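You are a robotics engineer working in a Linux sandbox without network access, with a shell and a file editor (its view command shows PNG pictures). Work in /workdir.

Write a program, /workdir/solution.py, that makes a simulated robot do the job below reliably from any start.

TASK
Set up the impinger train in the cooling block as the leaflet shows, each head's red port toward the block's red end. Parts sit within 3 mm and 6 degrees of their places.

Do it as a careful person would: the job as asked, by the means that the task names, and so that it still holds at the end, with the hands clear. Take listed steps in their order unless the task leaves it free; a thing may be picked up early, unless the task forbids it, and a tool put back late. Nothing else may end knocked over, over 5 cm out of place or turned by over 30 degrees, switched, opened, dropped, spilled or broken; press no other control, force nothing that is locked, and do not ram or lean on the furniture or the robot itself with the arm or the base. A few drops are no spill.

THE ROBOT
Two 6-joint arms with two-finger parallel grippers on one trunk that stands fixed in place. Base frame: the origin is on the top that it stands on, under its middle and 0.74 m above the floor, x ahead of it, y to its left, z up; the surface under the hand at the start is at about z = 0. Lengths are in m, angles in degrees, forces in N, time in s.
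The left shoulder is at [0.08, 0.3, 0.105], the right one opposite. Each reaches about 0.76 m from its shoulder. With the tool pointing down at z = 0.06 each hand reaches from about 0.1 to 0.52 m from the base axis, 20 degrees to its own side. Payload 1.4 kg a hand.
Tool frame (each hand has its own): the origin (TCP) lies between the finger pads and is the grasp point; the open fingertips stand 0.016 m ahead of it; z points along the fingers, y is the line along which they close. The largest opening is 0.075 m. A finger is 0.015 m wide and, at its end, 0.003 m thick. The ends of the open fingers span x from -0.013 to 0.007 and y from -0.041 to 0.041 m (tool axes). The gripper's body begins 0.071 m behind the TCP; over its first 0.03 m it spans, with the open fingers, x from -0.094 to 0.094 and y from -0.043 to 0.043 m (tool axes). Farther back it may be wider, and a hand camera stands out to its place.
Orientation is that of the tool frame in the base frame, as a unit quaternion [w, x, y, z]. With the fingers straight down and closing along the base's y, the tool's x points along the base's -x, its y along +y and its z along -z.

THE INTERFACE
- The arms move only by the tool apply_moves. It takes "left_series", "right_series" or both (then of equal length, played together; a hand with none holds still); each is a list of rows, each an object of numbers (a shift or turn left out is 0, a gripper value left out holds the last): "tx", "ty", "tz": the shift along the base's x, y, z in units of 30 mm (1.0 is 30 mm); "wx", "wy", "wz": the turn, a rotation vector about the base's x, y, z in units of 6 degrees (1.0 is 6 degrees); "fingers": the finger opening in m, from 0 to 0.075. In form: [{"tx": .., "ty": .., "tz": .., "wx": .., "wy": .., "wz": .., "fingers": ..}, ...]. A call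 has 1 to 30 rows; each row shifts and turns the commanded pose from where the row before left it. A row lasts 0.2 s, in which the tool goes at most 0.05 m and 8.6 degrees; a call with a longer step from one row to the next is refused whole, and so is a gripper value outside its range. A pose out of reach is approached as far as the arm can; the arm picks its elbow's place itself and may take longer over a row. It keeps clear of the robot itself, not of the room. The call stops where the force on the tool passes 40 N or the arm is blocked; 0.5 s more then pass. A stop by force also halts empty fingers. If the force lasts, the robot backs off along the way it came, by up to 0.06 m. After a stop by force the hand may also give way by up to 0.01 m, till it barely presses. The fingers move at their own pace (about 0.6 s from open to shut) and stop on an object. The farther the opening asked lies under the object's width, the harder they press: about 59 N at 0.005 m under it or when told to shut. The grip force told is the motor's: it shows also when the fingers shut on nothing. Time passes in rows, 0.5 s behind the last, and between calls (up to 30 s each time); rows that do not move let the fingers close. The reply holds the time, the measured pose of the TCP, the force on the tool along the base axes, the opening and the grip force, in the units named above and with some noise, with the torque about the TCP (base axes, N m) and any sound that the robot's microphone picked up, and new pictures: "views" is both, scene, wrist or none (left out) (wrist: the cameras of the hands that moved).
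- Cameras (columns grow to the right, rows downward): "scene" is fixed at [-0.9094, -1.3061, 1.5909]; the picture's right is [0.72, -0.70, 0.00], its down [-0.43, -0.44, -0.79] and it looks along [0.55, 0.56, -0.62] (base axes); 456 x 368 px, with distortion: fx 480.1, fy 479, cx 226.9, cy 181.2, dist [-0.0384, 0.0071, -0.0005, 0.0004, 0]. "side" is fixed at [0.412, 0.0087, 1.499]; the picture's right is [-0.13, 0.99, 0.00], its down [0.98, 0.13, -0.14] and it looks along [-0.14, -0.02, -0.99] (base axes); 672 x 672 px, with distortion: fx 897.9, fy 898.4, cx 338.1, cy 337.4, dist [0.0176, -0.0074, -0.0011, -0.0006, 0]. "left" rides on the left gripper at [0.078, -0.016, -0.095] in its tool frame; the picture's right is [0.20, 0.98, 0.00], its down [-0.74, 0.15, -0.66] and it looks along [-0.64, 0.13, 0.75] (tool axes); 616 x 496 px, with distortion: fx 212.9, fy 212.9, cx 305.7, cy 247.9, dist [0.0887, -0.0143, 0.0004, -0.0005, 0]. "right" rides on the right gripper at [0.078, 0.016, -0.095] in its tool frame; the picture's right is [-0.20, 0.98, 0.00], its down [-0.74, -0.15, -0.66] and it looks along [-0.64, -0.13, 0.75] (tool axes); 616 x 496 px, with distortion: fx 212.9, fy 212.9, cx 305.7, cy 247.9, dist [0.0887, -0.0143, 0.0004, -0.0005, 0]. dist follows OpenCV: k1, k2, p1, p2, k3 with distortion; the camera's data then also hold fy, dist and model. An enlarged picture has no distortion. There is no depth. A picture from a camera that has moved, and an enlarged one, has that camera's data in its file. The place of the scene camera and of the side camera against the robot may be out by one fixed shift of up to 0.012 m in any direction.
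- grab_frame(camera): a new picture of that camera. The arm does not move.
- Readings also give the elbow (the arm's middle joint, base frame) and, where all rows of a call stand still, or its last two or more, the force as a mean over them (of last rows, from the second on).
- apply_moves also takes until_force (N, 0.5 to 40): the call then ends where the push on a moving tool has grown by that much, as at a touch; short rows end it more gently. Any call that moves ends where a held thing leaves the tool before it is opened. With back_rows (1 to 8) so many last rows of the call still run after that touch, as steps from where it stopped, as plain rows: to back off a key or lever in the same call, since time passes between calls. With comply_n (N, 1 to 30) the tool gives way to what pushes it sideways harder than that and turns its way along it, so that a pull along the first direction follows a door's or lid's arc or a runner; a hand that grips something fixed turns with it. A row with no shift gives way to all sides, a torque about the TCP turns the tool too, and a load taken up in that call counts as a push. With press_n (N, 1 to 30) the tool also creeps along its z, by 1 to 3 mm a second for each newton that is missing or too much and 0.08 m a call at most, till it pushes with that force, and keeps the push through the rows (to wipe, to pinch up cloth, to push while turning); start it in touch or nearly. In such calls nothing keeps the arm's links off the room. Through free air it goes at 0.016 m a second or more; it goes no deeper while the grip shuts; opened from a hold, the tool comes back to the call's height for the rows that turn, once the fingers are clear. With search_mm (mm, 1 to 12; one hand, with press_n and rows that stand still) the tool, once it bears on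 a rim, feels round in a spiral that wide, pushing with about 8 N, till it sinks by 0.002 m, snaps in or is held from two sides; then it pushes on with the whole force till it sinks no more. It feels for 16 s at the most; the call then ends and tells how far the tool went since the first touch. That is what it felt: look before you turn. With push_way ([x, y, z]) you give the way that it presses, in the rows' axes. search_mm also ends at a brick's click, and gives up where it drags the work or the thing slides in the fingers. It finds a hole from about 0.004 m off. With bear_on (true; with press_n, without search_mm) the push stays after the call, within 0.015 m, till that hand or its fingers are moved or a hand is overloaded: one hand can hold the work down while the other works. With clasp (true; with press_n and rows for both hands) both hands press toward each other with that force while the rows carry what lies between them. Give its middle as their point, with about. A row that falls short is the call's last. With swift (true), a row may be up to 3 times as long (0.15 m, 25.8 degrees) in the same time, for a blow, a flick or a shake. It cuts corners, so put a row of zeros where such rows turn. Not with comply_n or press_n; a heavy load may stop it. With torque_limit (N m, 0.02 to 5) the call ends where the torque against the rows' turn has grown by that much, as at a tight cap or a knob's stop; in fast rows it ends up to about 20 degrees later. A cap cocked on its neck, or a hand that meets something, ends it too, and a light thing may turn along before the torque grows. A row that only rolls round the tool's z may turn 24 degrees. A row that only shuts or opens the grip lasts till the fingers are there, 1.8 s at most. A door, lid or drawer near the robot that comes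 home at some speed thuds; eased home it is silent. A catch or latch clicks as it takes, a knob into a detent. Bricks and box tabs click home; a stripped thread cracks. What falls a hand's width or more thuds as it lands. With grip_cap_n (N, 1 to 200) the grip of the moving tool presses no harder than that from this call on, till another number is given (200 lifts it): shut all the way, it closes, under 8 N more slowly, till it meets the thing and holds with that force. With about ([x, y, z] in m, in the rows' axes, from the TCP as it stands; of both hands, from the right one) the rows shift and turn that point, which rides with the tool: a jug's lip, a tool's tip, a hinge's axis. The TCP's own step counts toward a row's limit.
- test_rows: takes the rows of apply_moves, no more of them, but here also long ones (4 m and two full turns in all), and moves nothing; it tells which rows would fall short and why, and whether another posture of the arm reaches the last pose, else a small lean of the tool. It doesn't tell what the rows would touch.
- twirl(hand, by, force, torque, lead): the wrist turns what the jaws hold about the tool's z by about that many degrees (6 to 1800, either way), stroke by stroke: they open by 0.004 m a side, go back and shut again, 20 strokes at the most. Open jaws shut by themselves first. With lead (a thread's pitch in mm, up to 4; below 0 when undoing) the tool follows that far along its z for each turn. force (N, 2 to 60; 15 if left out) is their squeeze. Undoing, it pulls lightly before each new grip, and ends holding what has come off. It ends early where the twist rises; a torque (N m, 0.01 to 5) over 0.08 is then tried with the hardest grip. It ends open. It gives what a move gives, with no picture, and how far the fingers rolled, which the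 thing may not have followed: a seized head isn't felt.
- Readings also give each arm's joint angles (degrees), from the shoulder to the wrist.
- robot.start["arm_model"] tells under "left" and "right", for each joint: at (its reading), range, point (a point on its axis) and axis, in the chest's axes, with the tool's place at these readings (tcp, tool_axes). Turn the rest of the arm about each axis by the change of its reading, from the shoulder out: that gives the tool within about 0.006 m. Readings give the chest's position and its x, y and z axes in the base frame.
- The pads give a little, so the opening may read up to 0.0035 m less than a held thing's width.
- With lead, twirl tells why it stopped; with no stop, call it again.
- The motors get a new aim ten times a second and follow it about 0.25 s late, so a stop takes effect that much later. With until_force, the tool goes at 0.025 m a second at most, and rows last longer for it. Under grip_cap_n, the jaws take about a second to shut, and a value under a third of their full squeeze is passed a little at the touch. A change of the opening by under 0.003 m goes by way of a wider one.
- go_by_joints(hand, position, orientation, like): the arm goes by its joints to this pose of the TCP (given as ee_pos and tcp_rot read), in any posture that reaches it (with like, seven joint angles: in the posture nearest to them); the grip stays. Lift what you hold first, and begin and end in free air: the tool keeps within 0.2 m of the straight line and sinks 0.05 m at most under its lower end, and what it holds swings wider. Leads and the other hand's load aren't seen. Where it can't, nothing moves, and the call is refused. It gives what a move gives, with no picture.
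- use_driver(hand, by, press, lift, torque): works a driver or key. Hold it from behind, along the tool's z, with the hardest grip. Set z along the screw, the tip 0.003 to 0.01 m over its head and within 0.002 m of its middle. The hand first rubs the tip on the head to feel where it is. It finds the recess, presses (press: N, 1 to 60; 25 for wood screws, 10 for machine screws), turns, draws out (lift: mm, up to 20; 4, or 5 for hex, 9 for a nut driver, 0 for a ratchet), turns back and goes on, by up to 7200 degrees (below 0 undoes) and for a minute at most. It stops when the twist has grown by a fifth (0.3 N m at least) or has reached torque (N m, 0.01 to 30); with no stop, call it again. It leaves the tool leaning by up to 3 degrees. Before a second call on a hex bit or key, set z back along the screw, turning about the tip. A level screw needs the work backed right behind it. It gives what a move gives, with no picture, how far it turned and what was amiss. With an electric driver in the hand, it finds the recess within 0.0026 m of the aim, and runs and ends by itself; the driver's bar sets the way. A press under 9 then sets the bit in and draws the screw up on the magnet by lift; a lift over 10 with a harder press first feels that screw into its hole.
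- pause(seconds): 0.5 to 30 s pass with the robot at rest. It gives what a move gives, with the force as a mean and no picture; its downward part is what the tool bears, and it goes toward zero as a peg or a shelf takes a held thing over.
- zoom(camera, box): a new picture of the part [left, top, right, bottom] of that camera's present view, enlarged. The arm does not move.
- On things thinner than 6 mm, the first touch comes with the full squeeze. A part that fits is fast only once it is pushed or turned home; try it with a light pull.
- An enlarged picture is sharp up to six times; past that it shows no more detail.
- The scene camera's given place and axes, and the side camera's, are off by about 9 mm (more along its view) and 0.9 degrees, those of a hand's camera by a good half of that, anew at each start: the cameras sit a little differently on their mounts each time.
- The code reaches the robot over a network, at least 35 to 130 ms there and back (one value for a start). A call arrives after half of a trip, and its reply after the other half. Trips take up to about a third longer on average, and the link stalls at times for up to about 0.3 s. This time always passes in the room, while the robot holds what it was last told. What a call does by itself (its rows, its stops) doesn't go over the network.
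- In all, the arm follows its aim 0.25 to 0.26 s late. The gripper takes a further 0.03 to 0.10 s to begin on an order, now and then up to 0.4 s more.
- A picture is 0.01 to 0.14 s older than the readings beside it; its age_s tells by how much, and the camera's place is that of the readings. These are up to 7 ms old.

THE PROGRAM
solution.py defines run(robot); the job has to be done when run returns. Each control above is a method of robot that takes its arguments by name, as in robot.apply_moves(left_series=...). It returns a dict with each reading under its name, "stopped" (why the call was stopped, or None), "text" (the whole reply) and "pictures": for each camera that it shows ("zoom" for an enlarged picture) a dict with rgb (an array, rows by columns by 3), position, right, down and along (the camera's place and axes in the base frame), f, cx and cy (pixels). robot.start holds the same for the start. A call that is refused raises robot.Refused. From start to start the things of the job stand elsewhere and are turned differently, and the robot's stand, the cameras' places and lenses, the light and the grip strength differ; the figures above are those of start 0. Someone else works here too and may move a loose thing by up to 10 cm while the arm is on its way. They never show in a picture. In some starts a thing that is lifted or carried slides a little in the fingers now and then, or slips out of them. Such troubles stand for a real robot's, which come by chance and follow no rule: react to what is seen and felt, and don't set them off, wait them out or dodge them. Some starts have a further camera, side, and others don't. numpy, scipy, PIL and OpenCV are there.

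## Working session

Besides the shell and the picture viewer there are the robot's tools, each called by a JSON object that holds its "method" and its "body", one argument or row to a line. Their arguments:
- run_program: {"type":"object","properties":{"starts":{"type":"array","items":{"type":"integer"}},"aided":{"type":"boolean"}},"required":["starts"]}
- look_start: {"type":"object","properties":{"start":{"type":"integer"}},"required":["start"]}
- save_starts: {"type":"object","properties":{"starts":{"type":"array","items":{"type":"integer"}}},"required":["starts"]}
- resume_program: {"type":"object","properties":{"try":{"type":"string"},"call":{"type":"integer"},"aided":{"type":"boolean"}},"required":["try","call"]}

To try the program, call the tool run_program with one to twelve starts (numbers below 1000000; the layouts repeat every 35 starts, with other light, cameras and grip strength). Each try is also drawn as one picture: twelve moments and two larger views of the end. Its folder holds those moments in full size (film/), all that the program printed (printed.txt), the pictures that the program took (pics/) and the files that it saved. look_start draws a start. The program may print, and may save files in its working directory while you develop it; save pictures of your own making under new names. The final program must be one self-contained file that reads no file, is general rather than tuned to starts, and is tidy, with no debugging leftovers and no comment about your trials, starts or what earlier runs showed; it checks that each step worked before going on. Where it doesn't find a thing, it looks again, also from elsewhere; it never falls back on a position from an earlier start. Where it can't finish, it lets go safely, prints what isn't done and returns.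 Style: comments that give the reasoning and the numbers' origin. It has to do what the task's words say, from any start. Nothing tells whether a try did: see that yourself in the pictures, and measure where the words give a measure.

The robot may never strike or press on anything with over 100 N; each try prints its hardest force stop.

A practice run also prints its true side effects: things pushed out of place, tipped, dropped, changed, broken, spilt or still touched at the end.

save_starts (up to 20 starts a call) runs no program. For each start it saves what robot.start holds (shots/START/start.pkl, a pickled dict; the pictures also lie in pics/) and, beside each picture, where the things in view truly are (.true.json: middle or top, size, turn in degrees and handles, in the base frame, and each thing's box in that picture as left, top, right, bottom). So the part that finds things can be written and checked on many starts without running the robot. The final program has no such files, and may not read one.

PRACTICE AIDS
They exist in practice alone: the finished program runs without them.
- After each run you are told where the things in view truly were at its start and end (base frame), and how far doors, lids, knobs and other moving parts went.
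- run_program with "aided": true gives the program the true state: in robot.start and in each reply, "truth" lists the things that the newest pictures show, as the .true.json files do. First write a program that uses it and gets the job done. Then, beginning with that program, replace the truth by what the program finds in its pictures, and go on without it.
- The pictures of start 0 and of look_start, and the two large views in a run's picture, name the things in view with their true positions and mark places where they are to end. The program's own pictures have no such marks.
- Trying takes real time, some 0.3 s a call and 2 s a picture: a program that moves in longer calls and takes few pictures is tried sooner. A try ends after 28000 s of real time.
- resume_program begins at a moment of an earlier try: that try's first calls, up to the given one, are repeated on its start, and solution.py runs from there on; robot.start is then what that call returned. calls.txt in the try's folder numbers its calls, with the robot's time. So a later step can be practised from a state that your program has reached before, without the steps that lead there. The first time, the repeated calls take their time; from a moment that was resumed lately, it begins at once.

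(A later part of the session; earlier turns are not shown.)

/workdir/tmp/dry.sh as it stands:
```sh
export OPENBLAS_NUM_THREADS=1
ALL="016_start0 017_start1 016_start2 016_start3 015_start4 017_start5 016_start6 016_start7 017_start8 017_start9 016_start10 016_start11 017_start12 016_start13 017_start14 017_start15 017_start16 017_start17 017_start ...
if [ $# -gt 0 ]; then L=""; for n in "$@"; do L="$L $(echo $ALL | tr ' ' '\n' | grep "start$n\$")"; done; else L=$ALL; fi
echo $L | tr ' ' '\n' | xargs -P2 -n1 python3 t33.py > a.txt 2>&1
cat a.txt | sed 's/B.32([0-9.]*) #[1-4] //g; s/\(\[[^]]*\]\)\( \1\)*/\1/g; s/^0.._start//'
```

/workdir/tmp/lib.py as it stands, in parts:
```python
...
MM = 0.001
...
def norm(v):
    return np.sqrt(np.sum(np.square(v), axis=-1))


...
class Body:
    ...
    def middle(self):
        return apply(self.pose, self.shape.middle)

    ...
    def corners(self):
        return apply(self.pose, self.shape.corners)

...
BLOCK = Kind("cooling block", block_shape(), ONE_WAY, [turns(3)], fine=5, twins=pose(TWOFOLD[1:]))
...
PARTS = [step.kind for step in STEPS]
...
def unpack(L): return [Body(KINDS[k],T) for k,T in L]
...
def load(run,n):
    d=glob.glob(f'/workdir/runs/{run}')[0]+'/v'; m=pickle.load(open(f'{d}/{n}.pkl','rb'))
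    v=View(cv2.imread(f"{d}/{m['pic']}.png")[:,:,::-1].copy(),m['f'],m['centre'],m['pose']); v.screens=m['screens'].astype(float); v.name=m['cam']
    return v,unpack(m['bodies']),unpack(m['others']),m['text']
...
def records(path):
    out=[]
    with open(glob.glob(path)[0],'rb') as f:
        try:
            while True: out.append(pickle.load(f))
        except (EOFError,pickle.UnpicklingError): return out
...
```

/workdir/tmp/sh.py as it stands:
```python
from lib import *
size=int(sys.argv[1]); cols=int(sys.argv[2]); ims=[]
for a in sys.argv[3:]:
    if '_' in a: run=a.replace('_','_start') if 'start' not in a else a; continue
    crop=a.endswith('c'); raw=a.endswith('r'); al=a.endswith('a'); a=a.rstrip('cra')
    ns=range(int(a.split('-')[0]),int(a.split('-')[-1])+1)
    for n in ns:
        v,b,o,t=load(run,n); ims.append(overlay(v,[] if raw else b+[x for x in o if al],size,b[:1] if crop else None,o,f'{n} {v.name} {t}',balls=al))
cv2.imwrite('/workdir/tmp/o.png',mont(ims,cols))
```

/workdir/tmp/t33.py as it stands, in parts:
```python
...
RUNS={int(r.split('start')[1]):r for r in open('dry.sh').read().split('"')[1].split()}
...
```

```bash
cd /workdir/tmp && cat > t60.py <<'E'
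from t33 import *
import json
def truth(n):
    T={}
    for f in glob.glob(f'../shots/{n}/pics/*.true.json'):
        for t in json.load(open(f))['things']: T[(t['name'],tuple(t.get('centre',t.get('top',(0,)))))]=t
    return list(T.values())
if __name__=='__main__':
  for n,run in RUNS.items():
    if not os.path.exists(f'../shots/{n}'): continue
    th=unpack(records(f'../runs/{run}/states.pkl')[0]['things'] if os.path.exists(f'../runs/{run}/states.pkl') else pickle.load(open(f'../runs/{run}/things.pkl','rb'))[0])
    T=[t for t in truth(n) if 'centre' in t]; o=''
    for b in th:
        if b.kind in PARTS or b.kind is BLOCK:
            t=min(T,key=lambda t:norm(np.array(t['centre'])-b.middle)); e=(b.middle-t['centre'])/MM
            if b.kind is BLOCK: e0=e*[1,1,0]; o+=' blk%s'%e.round().astype(int)
            low=b.corners[:,2].min()/MM
            if norm(e-e0)>6 or low<-4: o+=' %s@%s e%s low%.0f'%(b.kind.name[:6],(b.middle[:2]/MM).round().astype(int),(e-e0).round().astype(int),low)
    print(run,o)
E
python3 t60.py; python3 sh.py 500 2 020_29 69c 70c
```

```text
016_start0  blk[68 20 -4] blue b@[162 196] e[-66 -22  -1] low-1 yellow@[272 202] e[-65 -18  -3] low-2 orange@[116  77] e[-68 -21  -2] low-1 bridge@[340 163] e[-65 -18  -2] low-1 head@[ 169 -102] e[-68 -19  -1] low-1 head@[ 348 -185] e[-67 -20  -3] low-3 head@[ 589 -341] e[-68 -22  -6] low-6 blue b@[509 281] e[-65 -14  -3] low-3 bridge@[432 133] e[-64 -16  -6] low-5 bridge@[314 -31] e[-64 -21   0] low1 nozzle@[ 125 -194] e[-63 -23  -4] low-4 nipple@[485 104] e[-63 -22  -6] low-6 head@[491 -15] e[-64 -22  -2] low-2
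017_start1  blk[-104  -14   12] coolin@[ 378 -210] e[ 0  0 12] low0 yellow@[ 471 -141] e[109  16  -2] low-1 bridge@[ 305 -313] e[105  12  -2] low-1 nozzle@[ 484 -196] e[106  14   0] low-1 head@[318 -90] e[104  17   1] low1 head@[ 467 -321] e[105  13  -1] low-1 head@[ 353 -581] e[104  10   2] low1 head@[ 117 -520] e[102  13   3] low3 bridge@[328  -1] e[108  17   0] low1 bridge@[432  37] e[107  13  -5] low-4 nipple@[499  99] e[108  10  -7] low-7 blue b@[ 131 -179] e[106  16   0] low1 orange@[ 161 -105] e[108  18   1] low2 blue b@[236 168] e[109  17  -2] low-2
016_start2  blk[ 45 -13  -1] blue b@[117   9] e[-44  12  -3] low-2 bridge@[ 434 -195] e[-44  12   2] low2 bridge@[131  64] e[-42  12  -2] low-1 nozzle@[173 -70] e[-43  14   0] low-1 nipple@[337 -97] e[-42  13  -3] low-3 head@[ 318 -347] e[-42  12   1] low1 head@[ 370 -489] e[-43   8   0] low0 head@[ 175 -480] e[-43   9   2] low8 head@[ 384 -362] e[-41  13   1] low1 blue b@[244 312] e[-42  17  -3] low-2 yellow@[465 117] e[-39  16  -1] low-1 orange@[376 216] e[-42  16  -3] low-3 bridge@[316 131] e[-42  16  -3] low-2
016_start3  blk[-91 -35 -33] coolin@[378 -60] e[  0   0 -33] low0 blue b@[473 -22] e[95 38 -2] low-2 bridge@[456  85] e[93 36 -6] low-5 head@[ 423 -223] e[93 38 -1] low-1 head@[ 314 -414] e[92 32 -1] low-1 head@[ 419 -412] e[93 34 -2] low-2 head@[ 597 -384] e[92 31 -1] low-1 yellow@[358 288] e[93 40 -5] low-4 orange@[244 183] e[96 36 -3] low-2 bridge@[306 141] e[91 37 -3] low-2 nipple@[412 198] e[98 45 -6] low-6 nozzle@[ 175 -302] e[92 35 -2] low-2 bridge@[286 257] e[92 38 -2] low-1 blue b@[142  87] e[94 33 -1] low-1
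015_start4  blk[ 71  32 -33] coolin@[378 191] e[  0   0 -33] low0 orange@[311 156] e[-67 -35  -3] low-2 bridge@[284  51] e[-70 -34   0] low1 nozzle@[134 279] e[-69 -32   0] low-1 nipple@[322  28] e[-70 -38  -3] low-3 head@[175 108] e[-69 -36   2] low2 head@[295 -27] e[-68 -30   1] low1 head@[389  -7] e[-70 -35   1] low1 head@[503 -78] e[-69 -33  -1] low-1 blue b@[456 437] e[-71 -27  -1] low-1 blue b@[360 456] e[-72 -30  57] low58 yellow@[114 502] e[-75 -28   1] low1 bridge@[330 414] e[-73 -29  -4] low-3 bridge@[226 420] e[-72 -29  -1] low-0
017_start5  blk[-48   3   2] blue b@[ 316 -114] e[54 -4 -2] low-1 orange@[ 326 -199] e[53 -4 -1] low-0 bridge@[ 168 -246] e[48 -2 -4] low-3 nozzle@[ 316 -250] e[52  1 -3] low-4 nipple@[ 196 -149] e[54 -2 -3] low-3 head@[ 185 -332] e[50 -5  1] low1 head@[ 492 -335] e[52 -5  1] low1 head@[ 429 -212] e[50 -3  0] low-0 bridge@[ 145 -475] e[48 -7  0] low1 head@[ 508 -468] e[50 -3 -1] low-0 bridge@[149  70] e[50 -3 -4] low-3 yellow@[325  53] e[58 -1 -2] low-1 blue b@[433  20] e[51 -2 -2] low-1
016_start6  blk[61 18  2] bridge@[467 -83] e[-59 -17  -3] low-2 bridge@[ 466 -159] e[-58 -22  -2] low-2 bridge@[331 -46] e[-58 -17  -1] low-1 nozzle@[  99 -126] e[-63 -16   0] low0 head@[ 317 -132] e[-60 -21  -1] low-1 head@[ 157 -200] e[-60 -17   0] low0 head@[ 284 -474] e[-62 -22   2] low2 head@[ 512 -420] e[-61 -22  -1] low-1 blue b@[418  96] e[-62 -18  -3] low-3 blue b@[248 111] e[-59 -19  -1] low-1 yellow@[196 208] e[-57 -19  -1] low-0 orange@[366 292] e[-58 -15  -1] low-1 nipple@[332 210] e[-57 -16  -5] low-5
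016_start7  blk[73  4 -4] blue b@[ 315 -183] e[-70  -5  -1] low-1 bridge@[ 309 -316] e[-70  -6  -2] low-1 nipple@[ 316 -483] e[-73 -10   3] low3 head@[ 433 -252] e[-71  -8  -3] low-3 head@[ 457 -392] e[-69  -3  -1] low-1 head@[ 464 -305] e[-71  -6  -1] low-1 nozzle@[ 149 -632] e[-73 -19   1] low0 head@[ 153 -453] e[-74 -10   3] low4 bridge@[ 227 -111] e[-70  -1   0] low0 orange@[ 154 -130] e[-72   1   0] low1 blue b@[371  73] e[-72  -4  -4] low-4 yellow@[325 -35] e[-72  -2  -2] low-1
017_start8  blk[ 69 -39 -33] coolin@[378  -9] e[  0   0 -33] low0 orange@[311  30] e[-68  39  -3] low-3 bridge@[ 491 -110] e[-67  42  -2] low-1 bridge@[95 95] e[-70  39  -2] low-2 nozzle@[293 -19] e[-68  46  -1] low-1 head@[460  30] e[-69  40  -3] low-3 head@[ 167 -220] e[-70  41   0] low1 head@[ 283 -238] e[-70  39  -1] low5 head@[ 438 -388] e[-72  36  -3] low-3 blue b@[454 257] e[-65  43  -3] low-3 bridge@[502 345] e[-67  45  -5] low-4 blue b@[267 293] e[-69  43  -5] low-5 yellow@[315 368] e[-69  43  -4] low-4 nipple@[359 283] e[-67  41  -6] low-6
017_start9  blk[ 62  37 -33] coolin@[ 378 -210] e[  0   0 -33] low0 blue b@[ 308 -105] e[-59 -33  -1] low-1 blue b@[ 316 -248] e[-62 -38  -3] low-2 bridge@[ 142 -120] e[-61 -36   1] low1 bridge@[ 466 -206] e[-59 -34  -4] low-3 head@[ 158 -373] e[-66 -39   2] low2 bridge@[ 121 -479] e[-66 -40   2] low2 head@[ 519 -519] e[-65 -39   0] low0 orange@[439  57] e[-56 -37  -2] low-2 nozzle@[309  37] e[-60 -38  -2] low-3 nipple@[212  25] e[-63 -39  -3] low-3 head@[ 382 -605] e[-65 -40   1] low2 head@[ 307 -598] e[-67 -39   2] low2 yellow@[112  37] e[-62 -38  -3] low-3
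016_start10  blk[ 63 -12  -1] bridge@[214  13] e[-63  15   2] low2 bridge@[ 120 -124] e[-61  13   1] low2 nozzle@[181 -55] e[-61  15   2] low2 nipple@[324 -97] e[-53  14  -2] low-2 head@[ 135 -188] e[-61  14   1] low1 head@[ 274 -431] e[-64   9   0] low-0 head@[ 439 -305] e[-62  10  -1] low-1 head@[ 416 -466] e[-64   7  -1] low-1 blue b@[263 132] e[-60  10  -3] low-3 yellow@[123 139] e[-62  12  -1] low-1 orange@[198 225] e[-63  12  -4] low-3 blue b@[96 -2] e[-66   6  -2] low-1 bridge@[339 154] e[-61  10  -4] low-3
016_start11  blk[ 52 -49 -33] coolin@[329 -59] e[  0   0 -33] low0 bridge@[431 -61] e[-48  51  -3] low-2 bridge@[399  58] e[-50  52  -5] low-5 bridge@[  64 -148] e[-51  54   0] low0 nozzle@[ 138 -114] e[-53  53  -3] low-3 nipple@[ 285 -173] e[-51  49  -3] low-3 head@[ 391 -256] e[-51  49  -1] low-1 head@[ 162 -478] e[-55  47   3] low3 head@[ 329 -322] e[-52  49  -1] low5 orange@[180 246] e[-50  55  -2] low-2 blue b@[ 51 112] e[-49  48   1] low1 yellow@[299 207] e[-47  52  -3] low-3 blue b@[280  -3] e[-49  56  -3] low-3 head@[ 137 -418] e[-56  48   1] low1
017_start12  blk[ 62  24 -11] coolin@[ 378 -110] e[  0   0 -11] low0 bridge@[ 461 -102] e[-57 -29  -3] low-2 bridge@[ 135 -210] e[-62 -23  -1] low-1 nozzle@[433  63] e[-59 -28  -2] low-2 nipple@[253 -47] e[-59 -22   0] low8 head@[ 319 -133] e[-60 -23   0] low-1 head@[ 478 -204] e[-60 -26  -1] low-1 bridge@[ 136 -446] e[-65 -29   1] low2 head@[ 450 -340] e[-61 -26  -2] low-2 head@[ 448 -440] e[-63 -29  -3] low-3 yellow@[256 157] e[-60 -26  -2] low-2 blue b@[ 146 -137] e[-60 -22   0] low0 blue b@[370 268] e[-58 -21  -3] low-2 orange@[316 -57] e[-58 -23  -2] low-1
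016_start13  blk[46  4 -1] yellow@[330 -65] e[-42   1  -2] low-2 bridge@[155 -30] e[-45  -2   1] low1 bridge@[ 293 -387] e[-45  -4  -2] low-1 nozzle@[ 154 -282] e[-45  -6   0] low-0 nipple@[ 337 -211] e[-41  -2  -3] low-3 head@[ 455 -208] e[-43  -6   0] low0 head@[ 463 -298] e[-41  -4  -1] low-1 head@[ 509 -437] e[-43  -3   0] low0 head@[ 460 -619] e[-44  -8   2] low2 blue b@[401   5] e[-45  -6  -5] low-4 orange@[442 169] e[-44  -1  -5] low-4 blue b@[238  54] e[-45  -3  -4] low-3 bridge@[277  11] e[-41  -2   0] low0
017_start14  blk[-67 -52   2] orange@[171  52] e[68 51 -2] low-1 bridge@[ 131 -130] e[70 54  0] low1 bridge@[ 400 -237] e[70 52 -5] low3 nozzle@[338 -34] e[71 53  0] low-0 head@[450 -57] e[71 53  0] low0 head@[ 312 -484] e[64 48 -2] low-2 head@[ 518 -385] e[67 47 -2] low-3 head@[ 177 -408] e[69 50  2] low1 blue b@[460 217] e[72 56 -3] low-3 blue b@[227 175] e[71 54 -1] low-1 bridge@[396  77] e[68 53 -3] low-3 yellow@[393 217] e[71 53 -3] low-2 nipple@[341 140] e[72 54 -3] low-3
017_start15  blk[ 58 -21   2] bridge@[ 442 -104] e[-56  21  -1] low-1 bridge@[168 -19] e[-56  22  -1] low-0 nozzle@[324 -33] e[-59  20   5] low3 nipple@[ 178 -186] e[-58  24  -3] low-3 head@[ 321 -142] e[-56  19   0] low-0 head@[ 183 -297] e[-56  18   0] low-0 bridge@[ 413 -523] e[-58  16   0] low1 head@[ 397 -375] e[-57  18   0] low6 head@[ 184 -502] e[-59  16   2] low2 yellow@[395 109] e[-58  20  -3] low-3 blue b@[247 172] e[-56  23  -1] low-0 blue b@[349  15] e[-57  19  -4] low-3 orange@[ 184 -108] e[-58  24  -5] low-5
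017_start16  blk[ 61 173   2] blue b@[ 188 -127] e[ -60 -170    2] low2 bridge@[156 -28] e[ -59 -170    3] low3 nipple@[ 165 -180] e[ -60 -168   -1] low-1 head@[ 479 -358] e[ -61 -175   -1] low-2 head@[ 318 -333] e[ -59 -173    0] low0 head@[503  25] e[ -60 -173   -2] low-1 nozzle@[ 299 -527] e[ -63 -180   -1] low-1 head@[ 219 -394] e[ -63 -175    1] low1 blue b@[413  58] e[ -61 -173   -3] low-2 yellow@[105  58] e[ -63 -172   -2] low-1 orange@[389 132] e[ -58 -171   -3] low-3 bridge@[280  86] e[ -59 -170   -2] low-2 bridge@[317 190] e[ -59 -174   -2] low-2
017_start17  blk[-46 -56   2] blue b@[ 89 146] e[48 55  1] low1 bridge@[461   1] e[49 59 -3] low-2 bridge@[311  88] e[53 57 -3] low-2 nozzle@[486  54] e[56 56 -1] low-2 nipple@[314  -6] e[51 45 -5] low-5 head@[155  83] e[50 55  1] low1 head@[430 147] e[51 57  0] low-0 bridge@[ 103 -152] e[45 55 -2] low-2 head@[ 409 -211] e[47 55 -3] low-3 head@[ 216 -267] e[43 54 -2] low-3 blue b@[310 424] e[49 58 -3] low-3 yellow@[428 416] e[50 58 -3] low-3 orange@[366 390] e[50 59 -4] low-3
017_start18  blk[ 39  29 -36] coolin@[ 377 -160] e[  0   0 -36] low0 blue b@[154  26] e[-42 -32  -3] low-3 nozzle@[ 326 -184] e[-37 -26  -1] low-2 nipple@[ 116 -122] e[-37 -31  -3] low-3 head@[ 340 -189] e[-37 -30   1] low23 bridge@[ 496 -369] e[-38 -29   4] low4 head@[ 165 -465] e[-36 -31   2] low2 head@[ 456 -516] e[-36 -30   4] low4 blue b@[253 135] e[-40 -31  -3] low-2 yellow@[402  71] e[-38 -32  -2] low-2 bridge@[297  69] e[-39 -30  -1] low-0 orange@[313 266] e[-38 -29  -2] low-1 bridge@[ 154 -339] e[-39 -28  -1] low0 head@[ 212 -373] e[-37 -31   2] low2
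020_start19  blk[-32 -30 -38] coolin@[ 379 -161] e[  0   0 -38] low0 orange@[ 460 -179] e[37 30 -2] low-1 bridge@[302 -55] e[35 26  1] low2 bridge@[466 -60] e[37 27  0] low0 nipple@[421  23] e[36 28 -5] low-5 head@[ 416 -133] e[37 28  0] low22 nozzle@[ 289 -375] e[34 26 -3] low-4 head@[ 335 -483] e[33 28  0] low1 head@[ 566 -402] e[35 26 -1] low-1 head@[ 542 -510] e[34 25  1] low7 blue b@[321  81] e[35 30 -3] low-3 yellow@[224  94] e[36 30 -1] low-0 bridge@[ 170 -229] e[34 30 -1] low-0 blue b@[397 214] e[35 35 -4] low-4
020_start20  blk[ 53 -28  12] coolin@[378 -61] e[ 0  0 12] low0 yellow@[163  46] e[-50  24  -1] low-0 bridge@[  86 -171] e[-50  28   2] low3 bridge@[177 124] e[-51  24   0] low1 nozzle@[ 448 -180] e[-47  33  -3] low-4 nipple@[327 -33] e[-51  27  -1] low-1 head@[317 -61] e[-51  28  -1] low-0 head@[464   6] e[-51  29  -2] low-2 blue b@[ 240 -278] e[-51  24  -2] low-2 blue b@[386 183] e[-52  26  -4] low-3 orange@[415 297] e[-51  27  -4] low-3 head@[ 398 -307] e[-51  24   0] low-0 head@[ 382 -445] e[-51  24  -1] low-1 bridge@[337  53] e[-52  30   0] low1
020_start21  blk[-82 -98  -4] orange@[459 179] e[88 98 -5] low-4 bridge@[464  85] e[85 95 -4] low-3 nozzle@[ 292 -196] e[ 85 100  -2] low-3 nipple@[218 -13] e[ 85 102   2] low2 head@[192 -98] e[86 98  1] low-4 head@[ 362 -181] e[85 98 -1] low-1 head@[ 190 -344] e[84 97  2] low2 head@[ 505 -267] e[85 94 -1] low-1 blue b@[447 394] e[ 88 101  -4] low-4 yellow@[62 85] e[81 95 -4] low-3 blue b@[235 233] e[ 85 104  -2] low-2 bridge@[330 249] e[ 86 103  -3] low-2 bridge@[267 312] e[87 99 -3] low-2
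020_start22  blk[-59  61 -33] coolin@[ 378 -160] e[  0   0 -33] low0 blue b@[399  19] e[ 56 -61  -7] low-7 bridge@[119 -66] e[ 60 -61   1] low2 nozzle@[ 494 -186] e[ 62 -60  -3] low-3 nipple@[ 202 -103] e[ 62 -57  -2] low-2 head@[ 477 -329] e[ 56 -62  -3] low-3 head@[ 179 -400] e[ 59 -62   1] low1 head@[ 462 -403] e[ 59 -62  -1] low-1 yellow@[486 118] e[ 63 -57  -5] low-5 bridge@[150  86] e[ 63 -61   1] low1 head@[ 365 -548] e[ 57 -66   2] low1 bridge@[400 -33] e[ 60 -56  -2] low5 orange@[ 439 -218] e[ 61 -59  -4] low-3 blue b@[476 -14] e[ 62 -56  -1] low-1
020_start23  blk[-63   1   2] bridge@[330 -49] e[65  0  1] low1 head@[ 176 -195] e[64  1  1] low1 head@[ 324 -290] e[64 -4 -1] low-1 head@[ 443 -112] e[65 -1  0] low-0 bridge@[ 504 -322] e[67 -4 -2] low-1 head@[ 285 -478] e[63 -6  2] low2 blue b@[377 220] e[63  3 -3] low-3 blue b@[147 136] e[62 -2 -1] low-1 yellow@[419 152] e[64 -1 -4] low-3 orange@[348 100] e[64 -3 -3] low-3 bridge@[289 299] e[61  1 -3] low-3 nozzle@[291 115] e[66 -2 -3] low-3 nipple@[226 123] e[64 -4 -4] low-4
020_start24  blk[-85 -28   7] coolin@[379  90] e[0 0 7] low0 blue b@[408 263] e[89 28 -2] low-1 blue b@[113 155] e[86 25  1] low1 bridge@[463 -75] e[89 30 -4] low-3 bridge@[299 236] e[88 28 -1] low-0 bridge@[314  23] e[86 27 -3] low-2 head@[151  35] e[83 28  3] low3 head@[467 120] e[88 30 -2] low-2 nozzle@[ 302 -108] e[86 31 -3] low-3 head@[ 523 -208] e[87 28 -4] low-4 yellow@[131 392] e[85 30  0] low-0 nipple@[343 512] e[86 30 -3] low-3 head@[ 341 -257] e[85 28 -3] low3 orange@[416 329] e[88 32 -2] low-1
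020_start25  blk[-88  12 -33] coolin@[380  -9] e[  0   0 -33] low0 orange@[474 -19] e[ 95 -10  -1] low-0 bridge@[441  91] e[ 90 -11  -5] low-4 nipple@[114 132] e[ 89 -11  -3] low-3 head@[ 66 -97] e[88 -8  5] low5 head@[ 488 -132] e[ 89 -13   0] low0 head@[ 447 -389] e[ 89 -17  -3] low-3 nozzle@[170  55] e[ 87 -12  -6] low-6 head@[ 476 -109] e[ 91 -10   0] low-0 blue b@[326 270] e[92 -6 -5] low-5 yellow@[229 263] e[90 -8 -3] low-3 bridge@[ 172 -121] e[ 92 -10   0] low0 blue b@[321 337] e[88 -5 -2] low-2 bridge@[116 -53] e[91 -7  1] low2
015_start26  blk[-79 -14  -1] yellow@[ 136 -212] e[81 17  1] low1 bridge@[ 122 -478] e[81 12  0] low1 bridge@[ 138 -339] e[80 15 -3] low-3 nipple@[ 463 -291] e[85 19 -4] low-4 head@[ 428 -426] e[83 14  1] low2 head@[ 437 -488] e[83 13  1] low1 nozzle@[ 419 -688] e[83 12  2] low2 head@[ 271 -672] e[80 11  3] low3 head@[ 183 -634] e[78 11  3] low3 bridge@[ 331 -112] e[82 16 -1] low0 blue b@[ 424 -110] e[82 16 -1] low-1 blue b@[139 -74] e[83 16 61] low61 orange@[354  56] e[85 17  1] low1
020_start27  blk[ 64  27 -33] coolin@[379  89] e[  0   0 -33] low0 orange@[318  57] e[-60 -32  -3] low-3 bridge@[485  82] e[-61 -30  -1] low-1 bridge@[318 257] e[-60 -27  -1] low-1 bridge@[304 -55] e[-59 -29  -1] low-0 nozzle@[462 128] e[-56 -24  -3] low-3 head@[159 -78] e[-63 -26   2] low3 head@[468  47] e[-62 -29  -1] low-1 head@[ 325 -105] e[-63 -28   0] low0 head@[ 473 -102] e[-64 -30  -3] low-2 blue b@[423 362] e[-60 -22  -3] low-3 nipple@[474 316] e[-53 -25  -5] low-5 blue b@[166 110] e[-62 -31  -2] low-2 yellow@[291 379] e[-61 -26  -2] low-2
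020_start28  blk[77 -6 -1] bridge@[ 136 -174] e[-75   6   0] low0 bridge@[146  29] e[-77   7  -1] low-0 nozzle@[305  -4] e[-73   6   0] low-1 head@[488 -77] e[-74   4  -1] low-1 head@[477  20] e[-76   4   0] low-0 head@[540  -7] e[-75   5   1] low1 bridge@[ 470 -226] e[-75   8  -2] low-2 head@[ 344 -400] e[-79   5  -2] low-2 yellow@[473 311] e[-72   8   1] low1 orange@[531 319] e[-73   6  -1] low-0 blue b@[223 229] e[-76   7  -2] low-2 blue b@[238 399] e[-74  10   1] low2 nipple@[330 216] e[-71   4  -4] low-4
020_start29  blk[-74  42 -33] coolin@[379  90] e[  0   0 -33] low0 blue b@[464 201] e[ 78 -37  -3] low-2 orange@[457  48] e[ 77 -42  -2] low-2 bridge@[191 -24] e[ 78 -38  -2] low-2 bridge@[316 -51] e[ 75 -42 -10] low-9 nipple@[182 133] e[ 79 -45  -2] low-2 head@[473 -43] e[ 75 -45  -7] low-6 bridge@[ 271 -120] e[ 72 -46  -9] low-8 nozzle@[ 445 -290] e[ 66 -46  -3] low-3 head@[ 165 -218] e[ 77 -45  -2] low-2 head@[ 237 -273] e[ 78 -43  -3] low-3 head@[ 510 -168] e[ 71 -44 -11] low-10 blue b@[301 383] e[ 74 -37  -2] low-2 yellow@[426 344] e[ 78 -37  -3] low-3
015_start30  blk[71 12  2] orange@[491 -44] e[-65 -12  -1] low-1 bridge@[ 485 -414] e[-27 -90  58] low57 nozzle@[ 142 -246] e[-70 -14   0] low-0 nipple@[118 -81] e[-70  -9  -1] low-1 head@[ 307 -223] e[-70 -12   3] low-1 head@[ 453 -270] e[-70 -14  -1] low-1 blue b@[276  91] e[-69 -12  -3] low-2 blue b@[233 161] e[-69 -11  -3] low-2 yellow@[460 165] e[-67 -10  -2] low-1 bridge@[432  37] e[-68 -12  -4] low-3 bridge@[117   2] e[-72 -12   0] low1 head@[ 376 -421] e[-72 -16  -1] low-1 head@[ 130 -558] e[-74 -16   2] low2
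010_start31  blk[ 69 -31  14] coolin@[327 -61] e[ 0  0 14] low0 orange@[400 -79] e[-65  30   0] low0 bridge@[260 -29] e[-67  32   0] low0 bridge@[  94 -118] e[-68  32  -1] low-1 bridge@[94 58] e[-71  30   0] low0 nozzle@[370  38] e[-70  28  -3] low-4 nipple@[260  86] e[-69  28  -4] low-4 head@[ 420 -192] e[-68  32  -2] low-8 head@[ 317 -439] e[-66  27   8] low-3 blue b@[146 207] e[-70  31  -1] low-0 yellow@[193 297] e[-71  33  -1] low-0 head@[418 -19] e[-68  30  -2] low-1 head@[ 422 -193] e[-66  30   1] low1 blue b@[231 186] e[-70  30  -1] low-1
020_start32  blk[-48 -19   2] bridge@[ 244 -179] e[51 19  1] low-0 bridge@[ 470 -130] e[52 18 -4] low-3 bridge@[ 161 -304] e[50 19 -1] low-0 nozzle@[ 489 -254] e[50 16 -4] low-5 head@[ 427 -192] e[49 18 -3] low-3 head@[ 386 -529] e[47 14  0] low-0 head@[ 469 -445] e[48 17 -1] low-2 head@[ 531 -624] e[46 14 -1] low-1 orange@[479 169] e[50 25 -6] low-6 nipple@[353  64] e[53 25 -4] low-4 yellow@[103  14] e[50 19 -3] low-3 blue b@[182  86] e[52 19  1] low1 blue b@[305  59] e[55 17  0] low0
020_start33  blk[57 31 -4] blue b@[152 -89] e[-57 -25   0] low0 orange@[ 446 -245] e[-54 -33  -4] low-4 bridge@[314 -13] e[-54 -30   5] low6 bridge@[ 78 -62] e[-58 -27   2] low2 bridge@[ 319 -191] e[-59 -31  -2] low-1 nipple@[299 -57] e[-57 -32   3] low3 head@[ 323 -295] e[-58 -35  -3] low-3 nozzle@[ 517 -502] e[-54 -35  -4] low-4 head@[ 325 -284] e[-59 -35  -3] low-3 blue b@[274  62] e[-57 -31  -2] low-2 yellow@[424  68] e[-56 -31  -4] low-3 head@[471 -53] e[-55 -30   0] low-1 head@[ 153 -401] e[-58 -33   1] low1
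```

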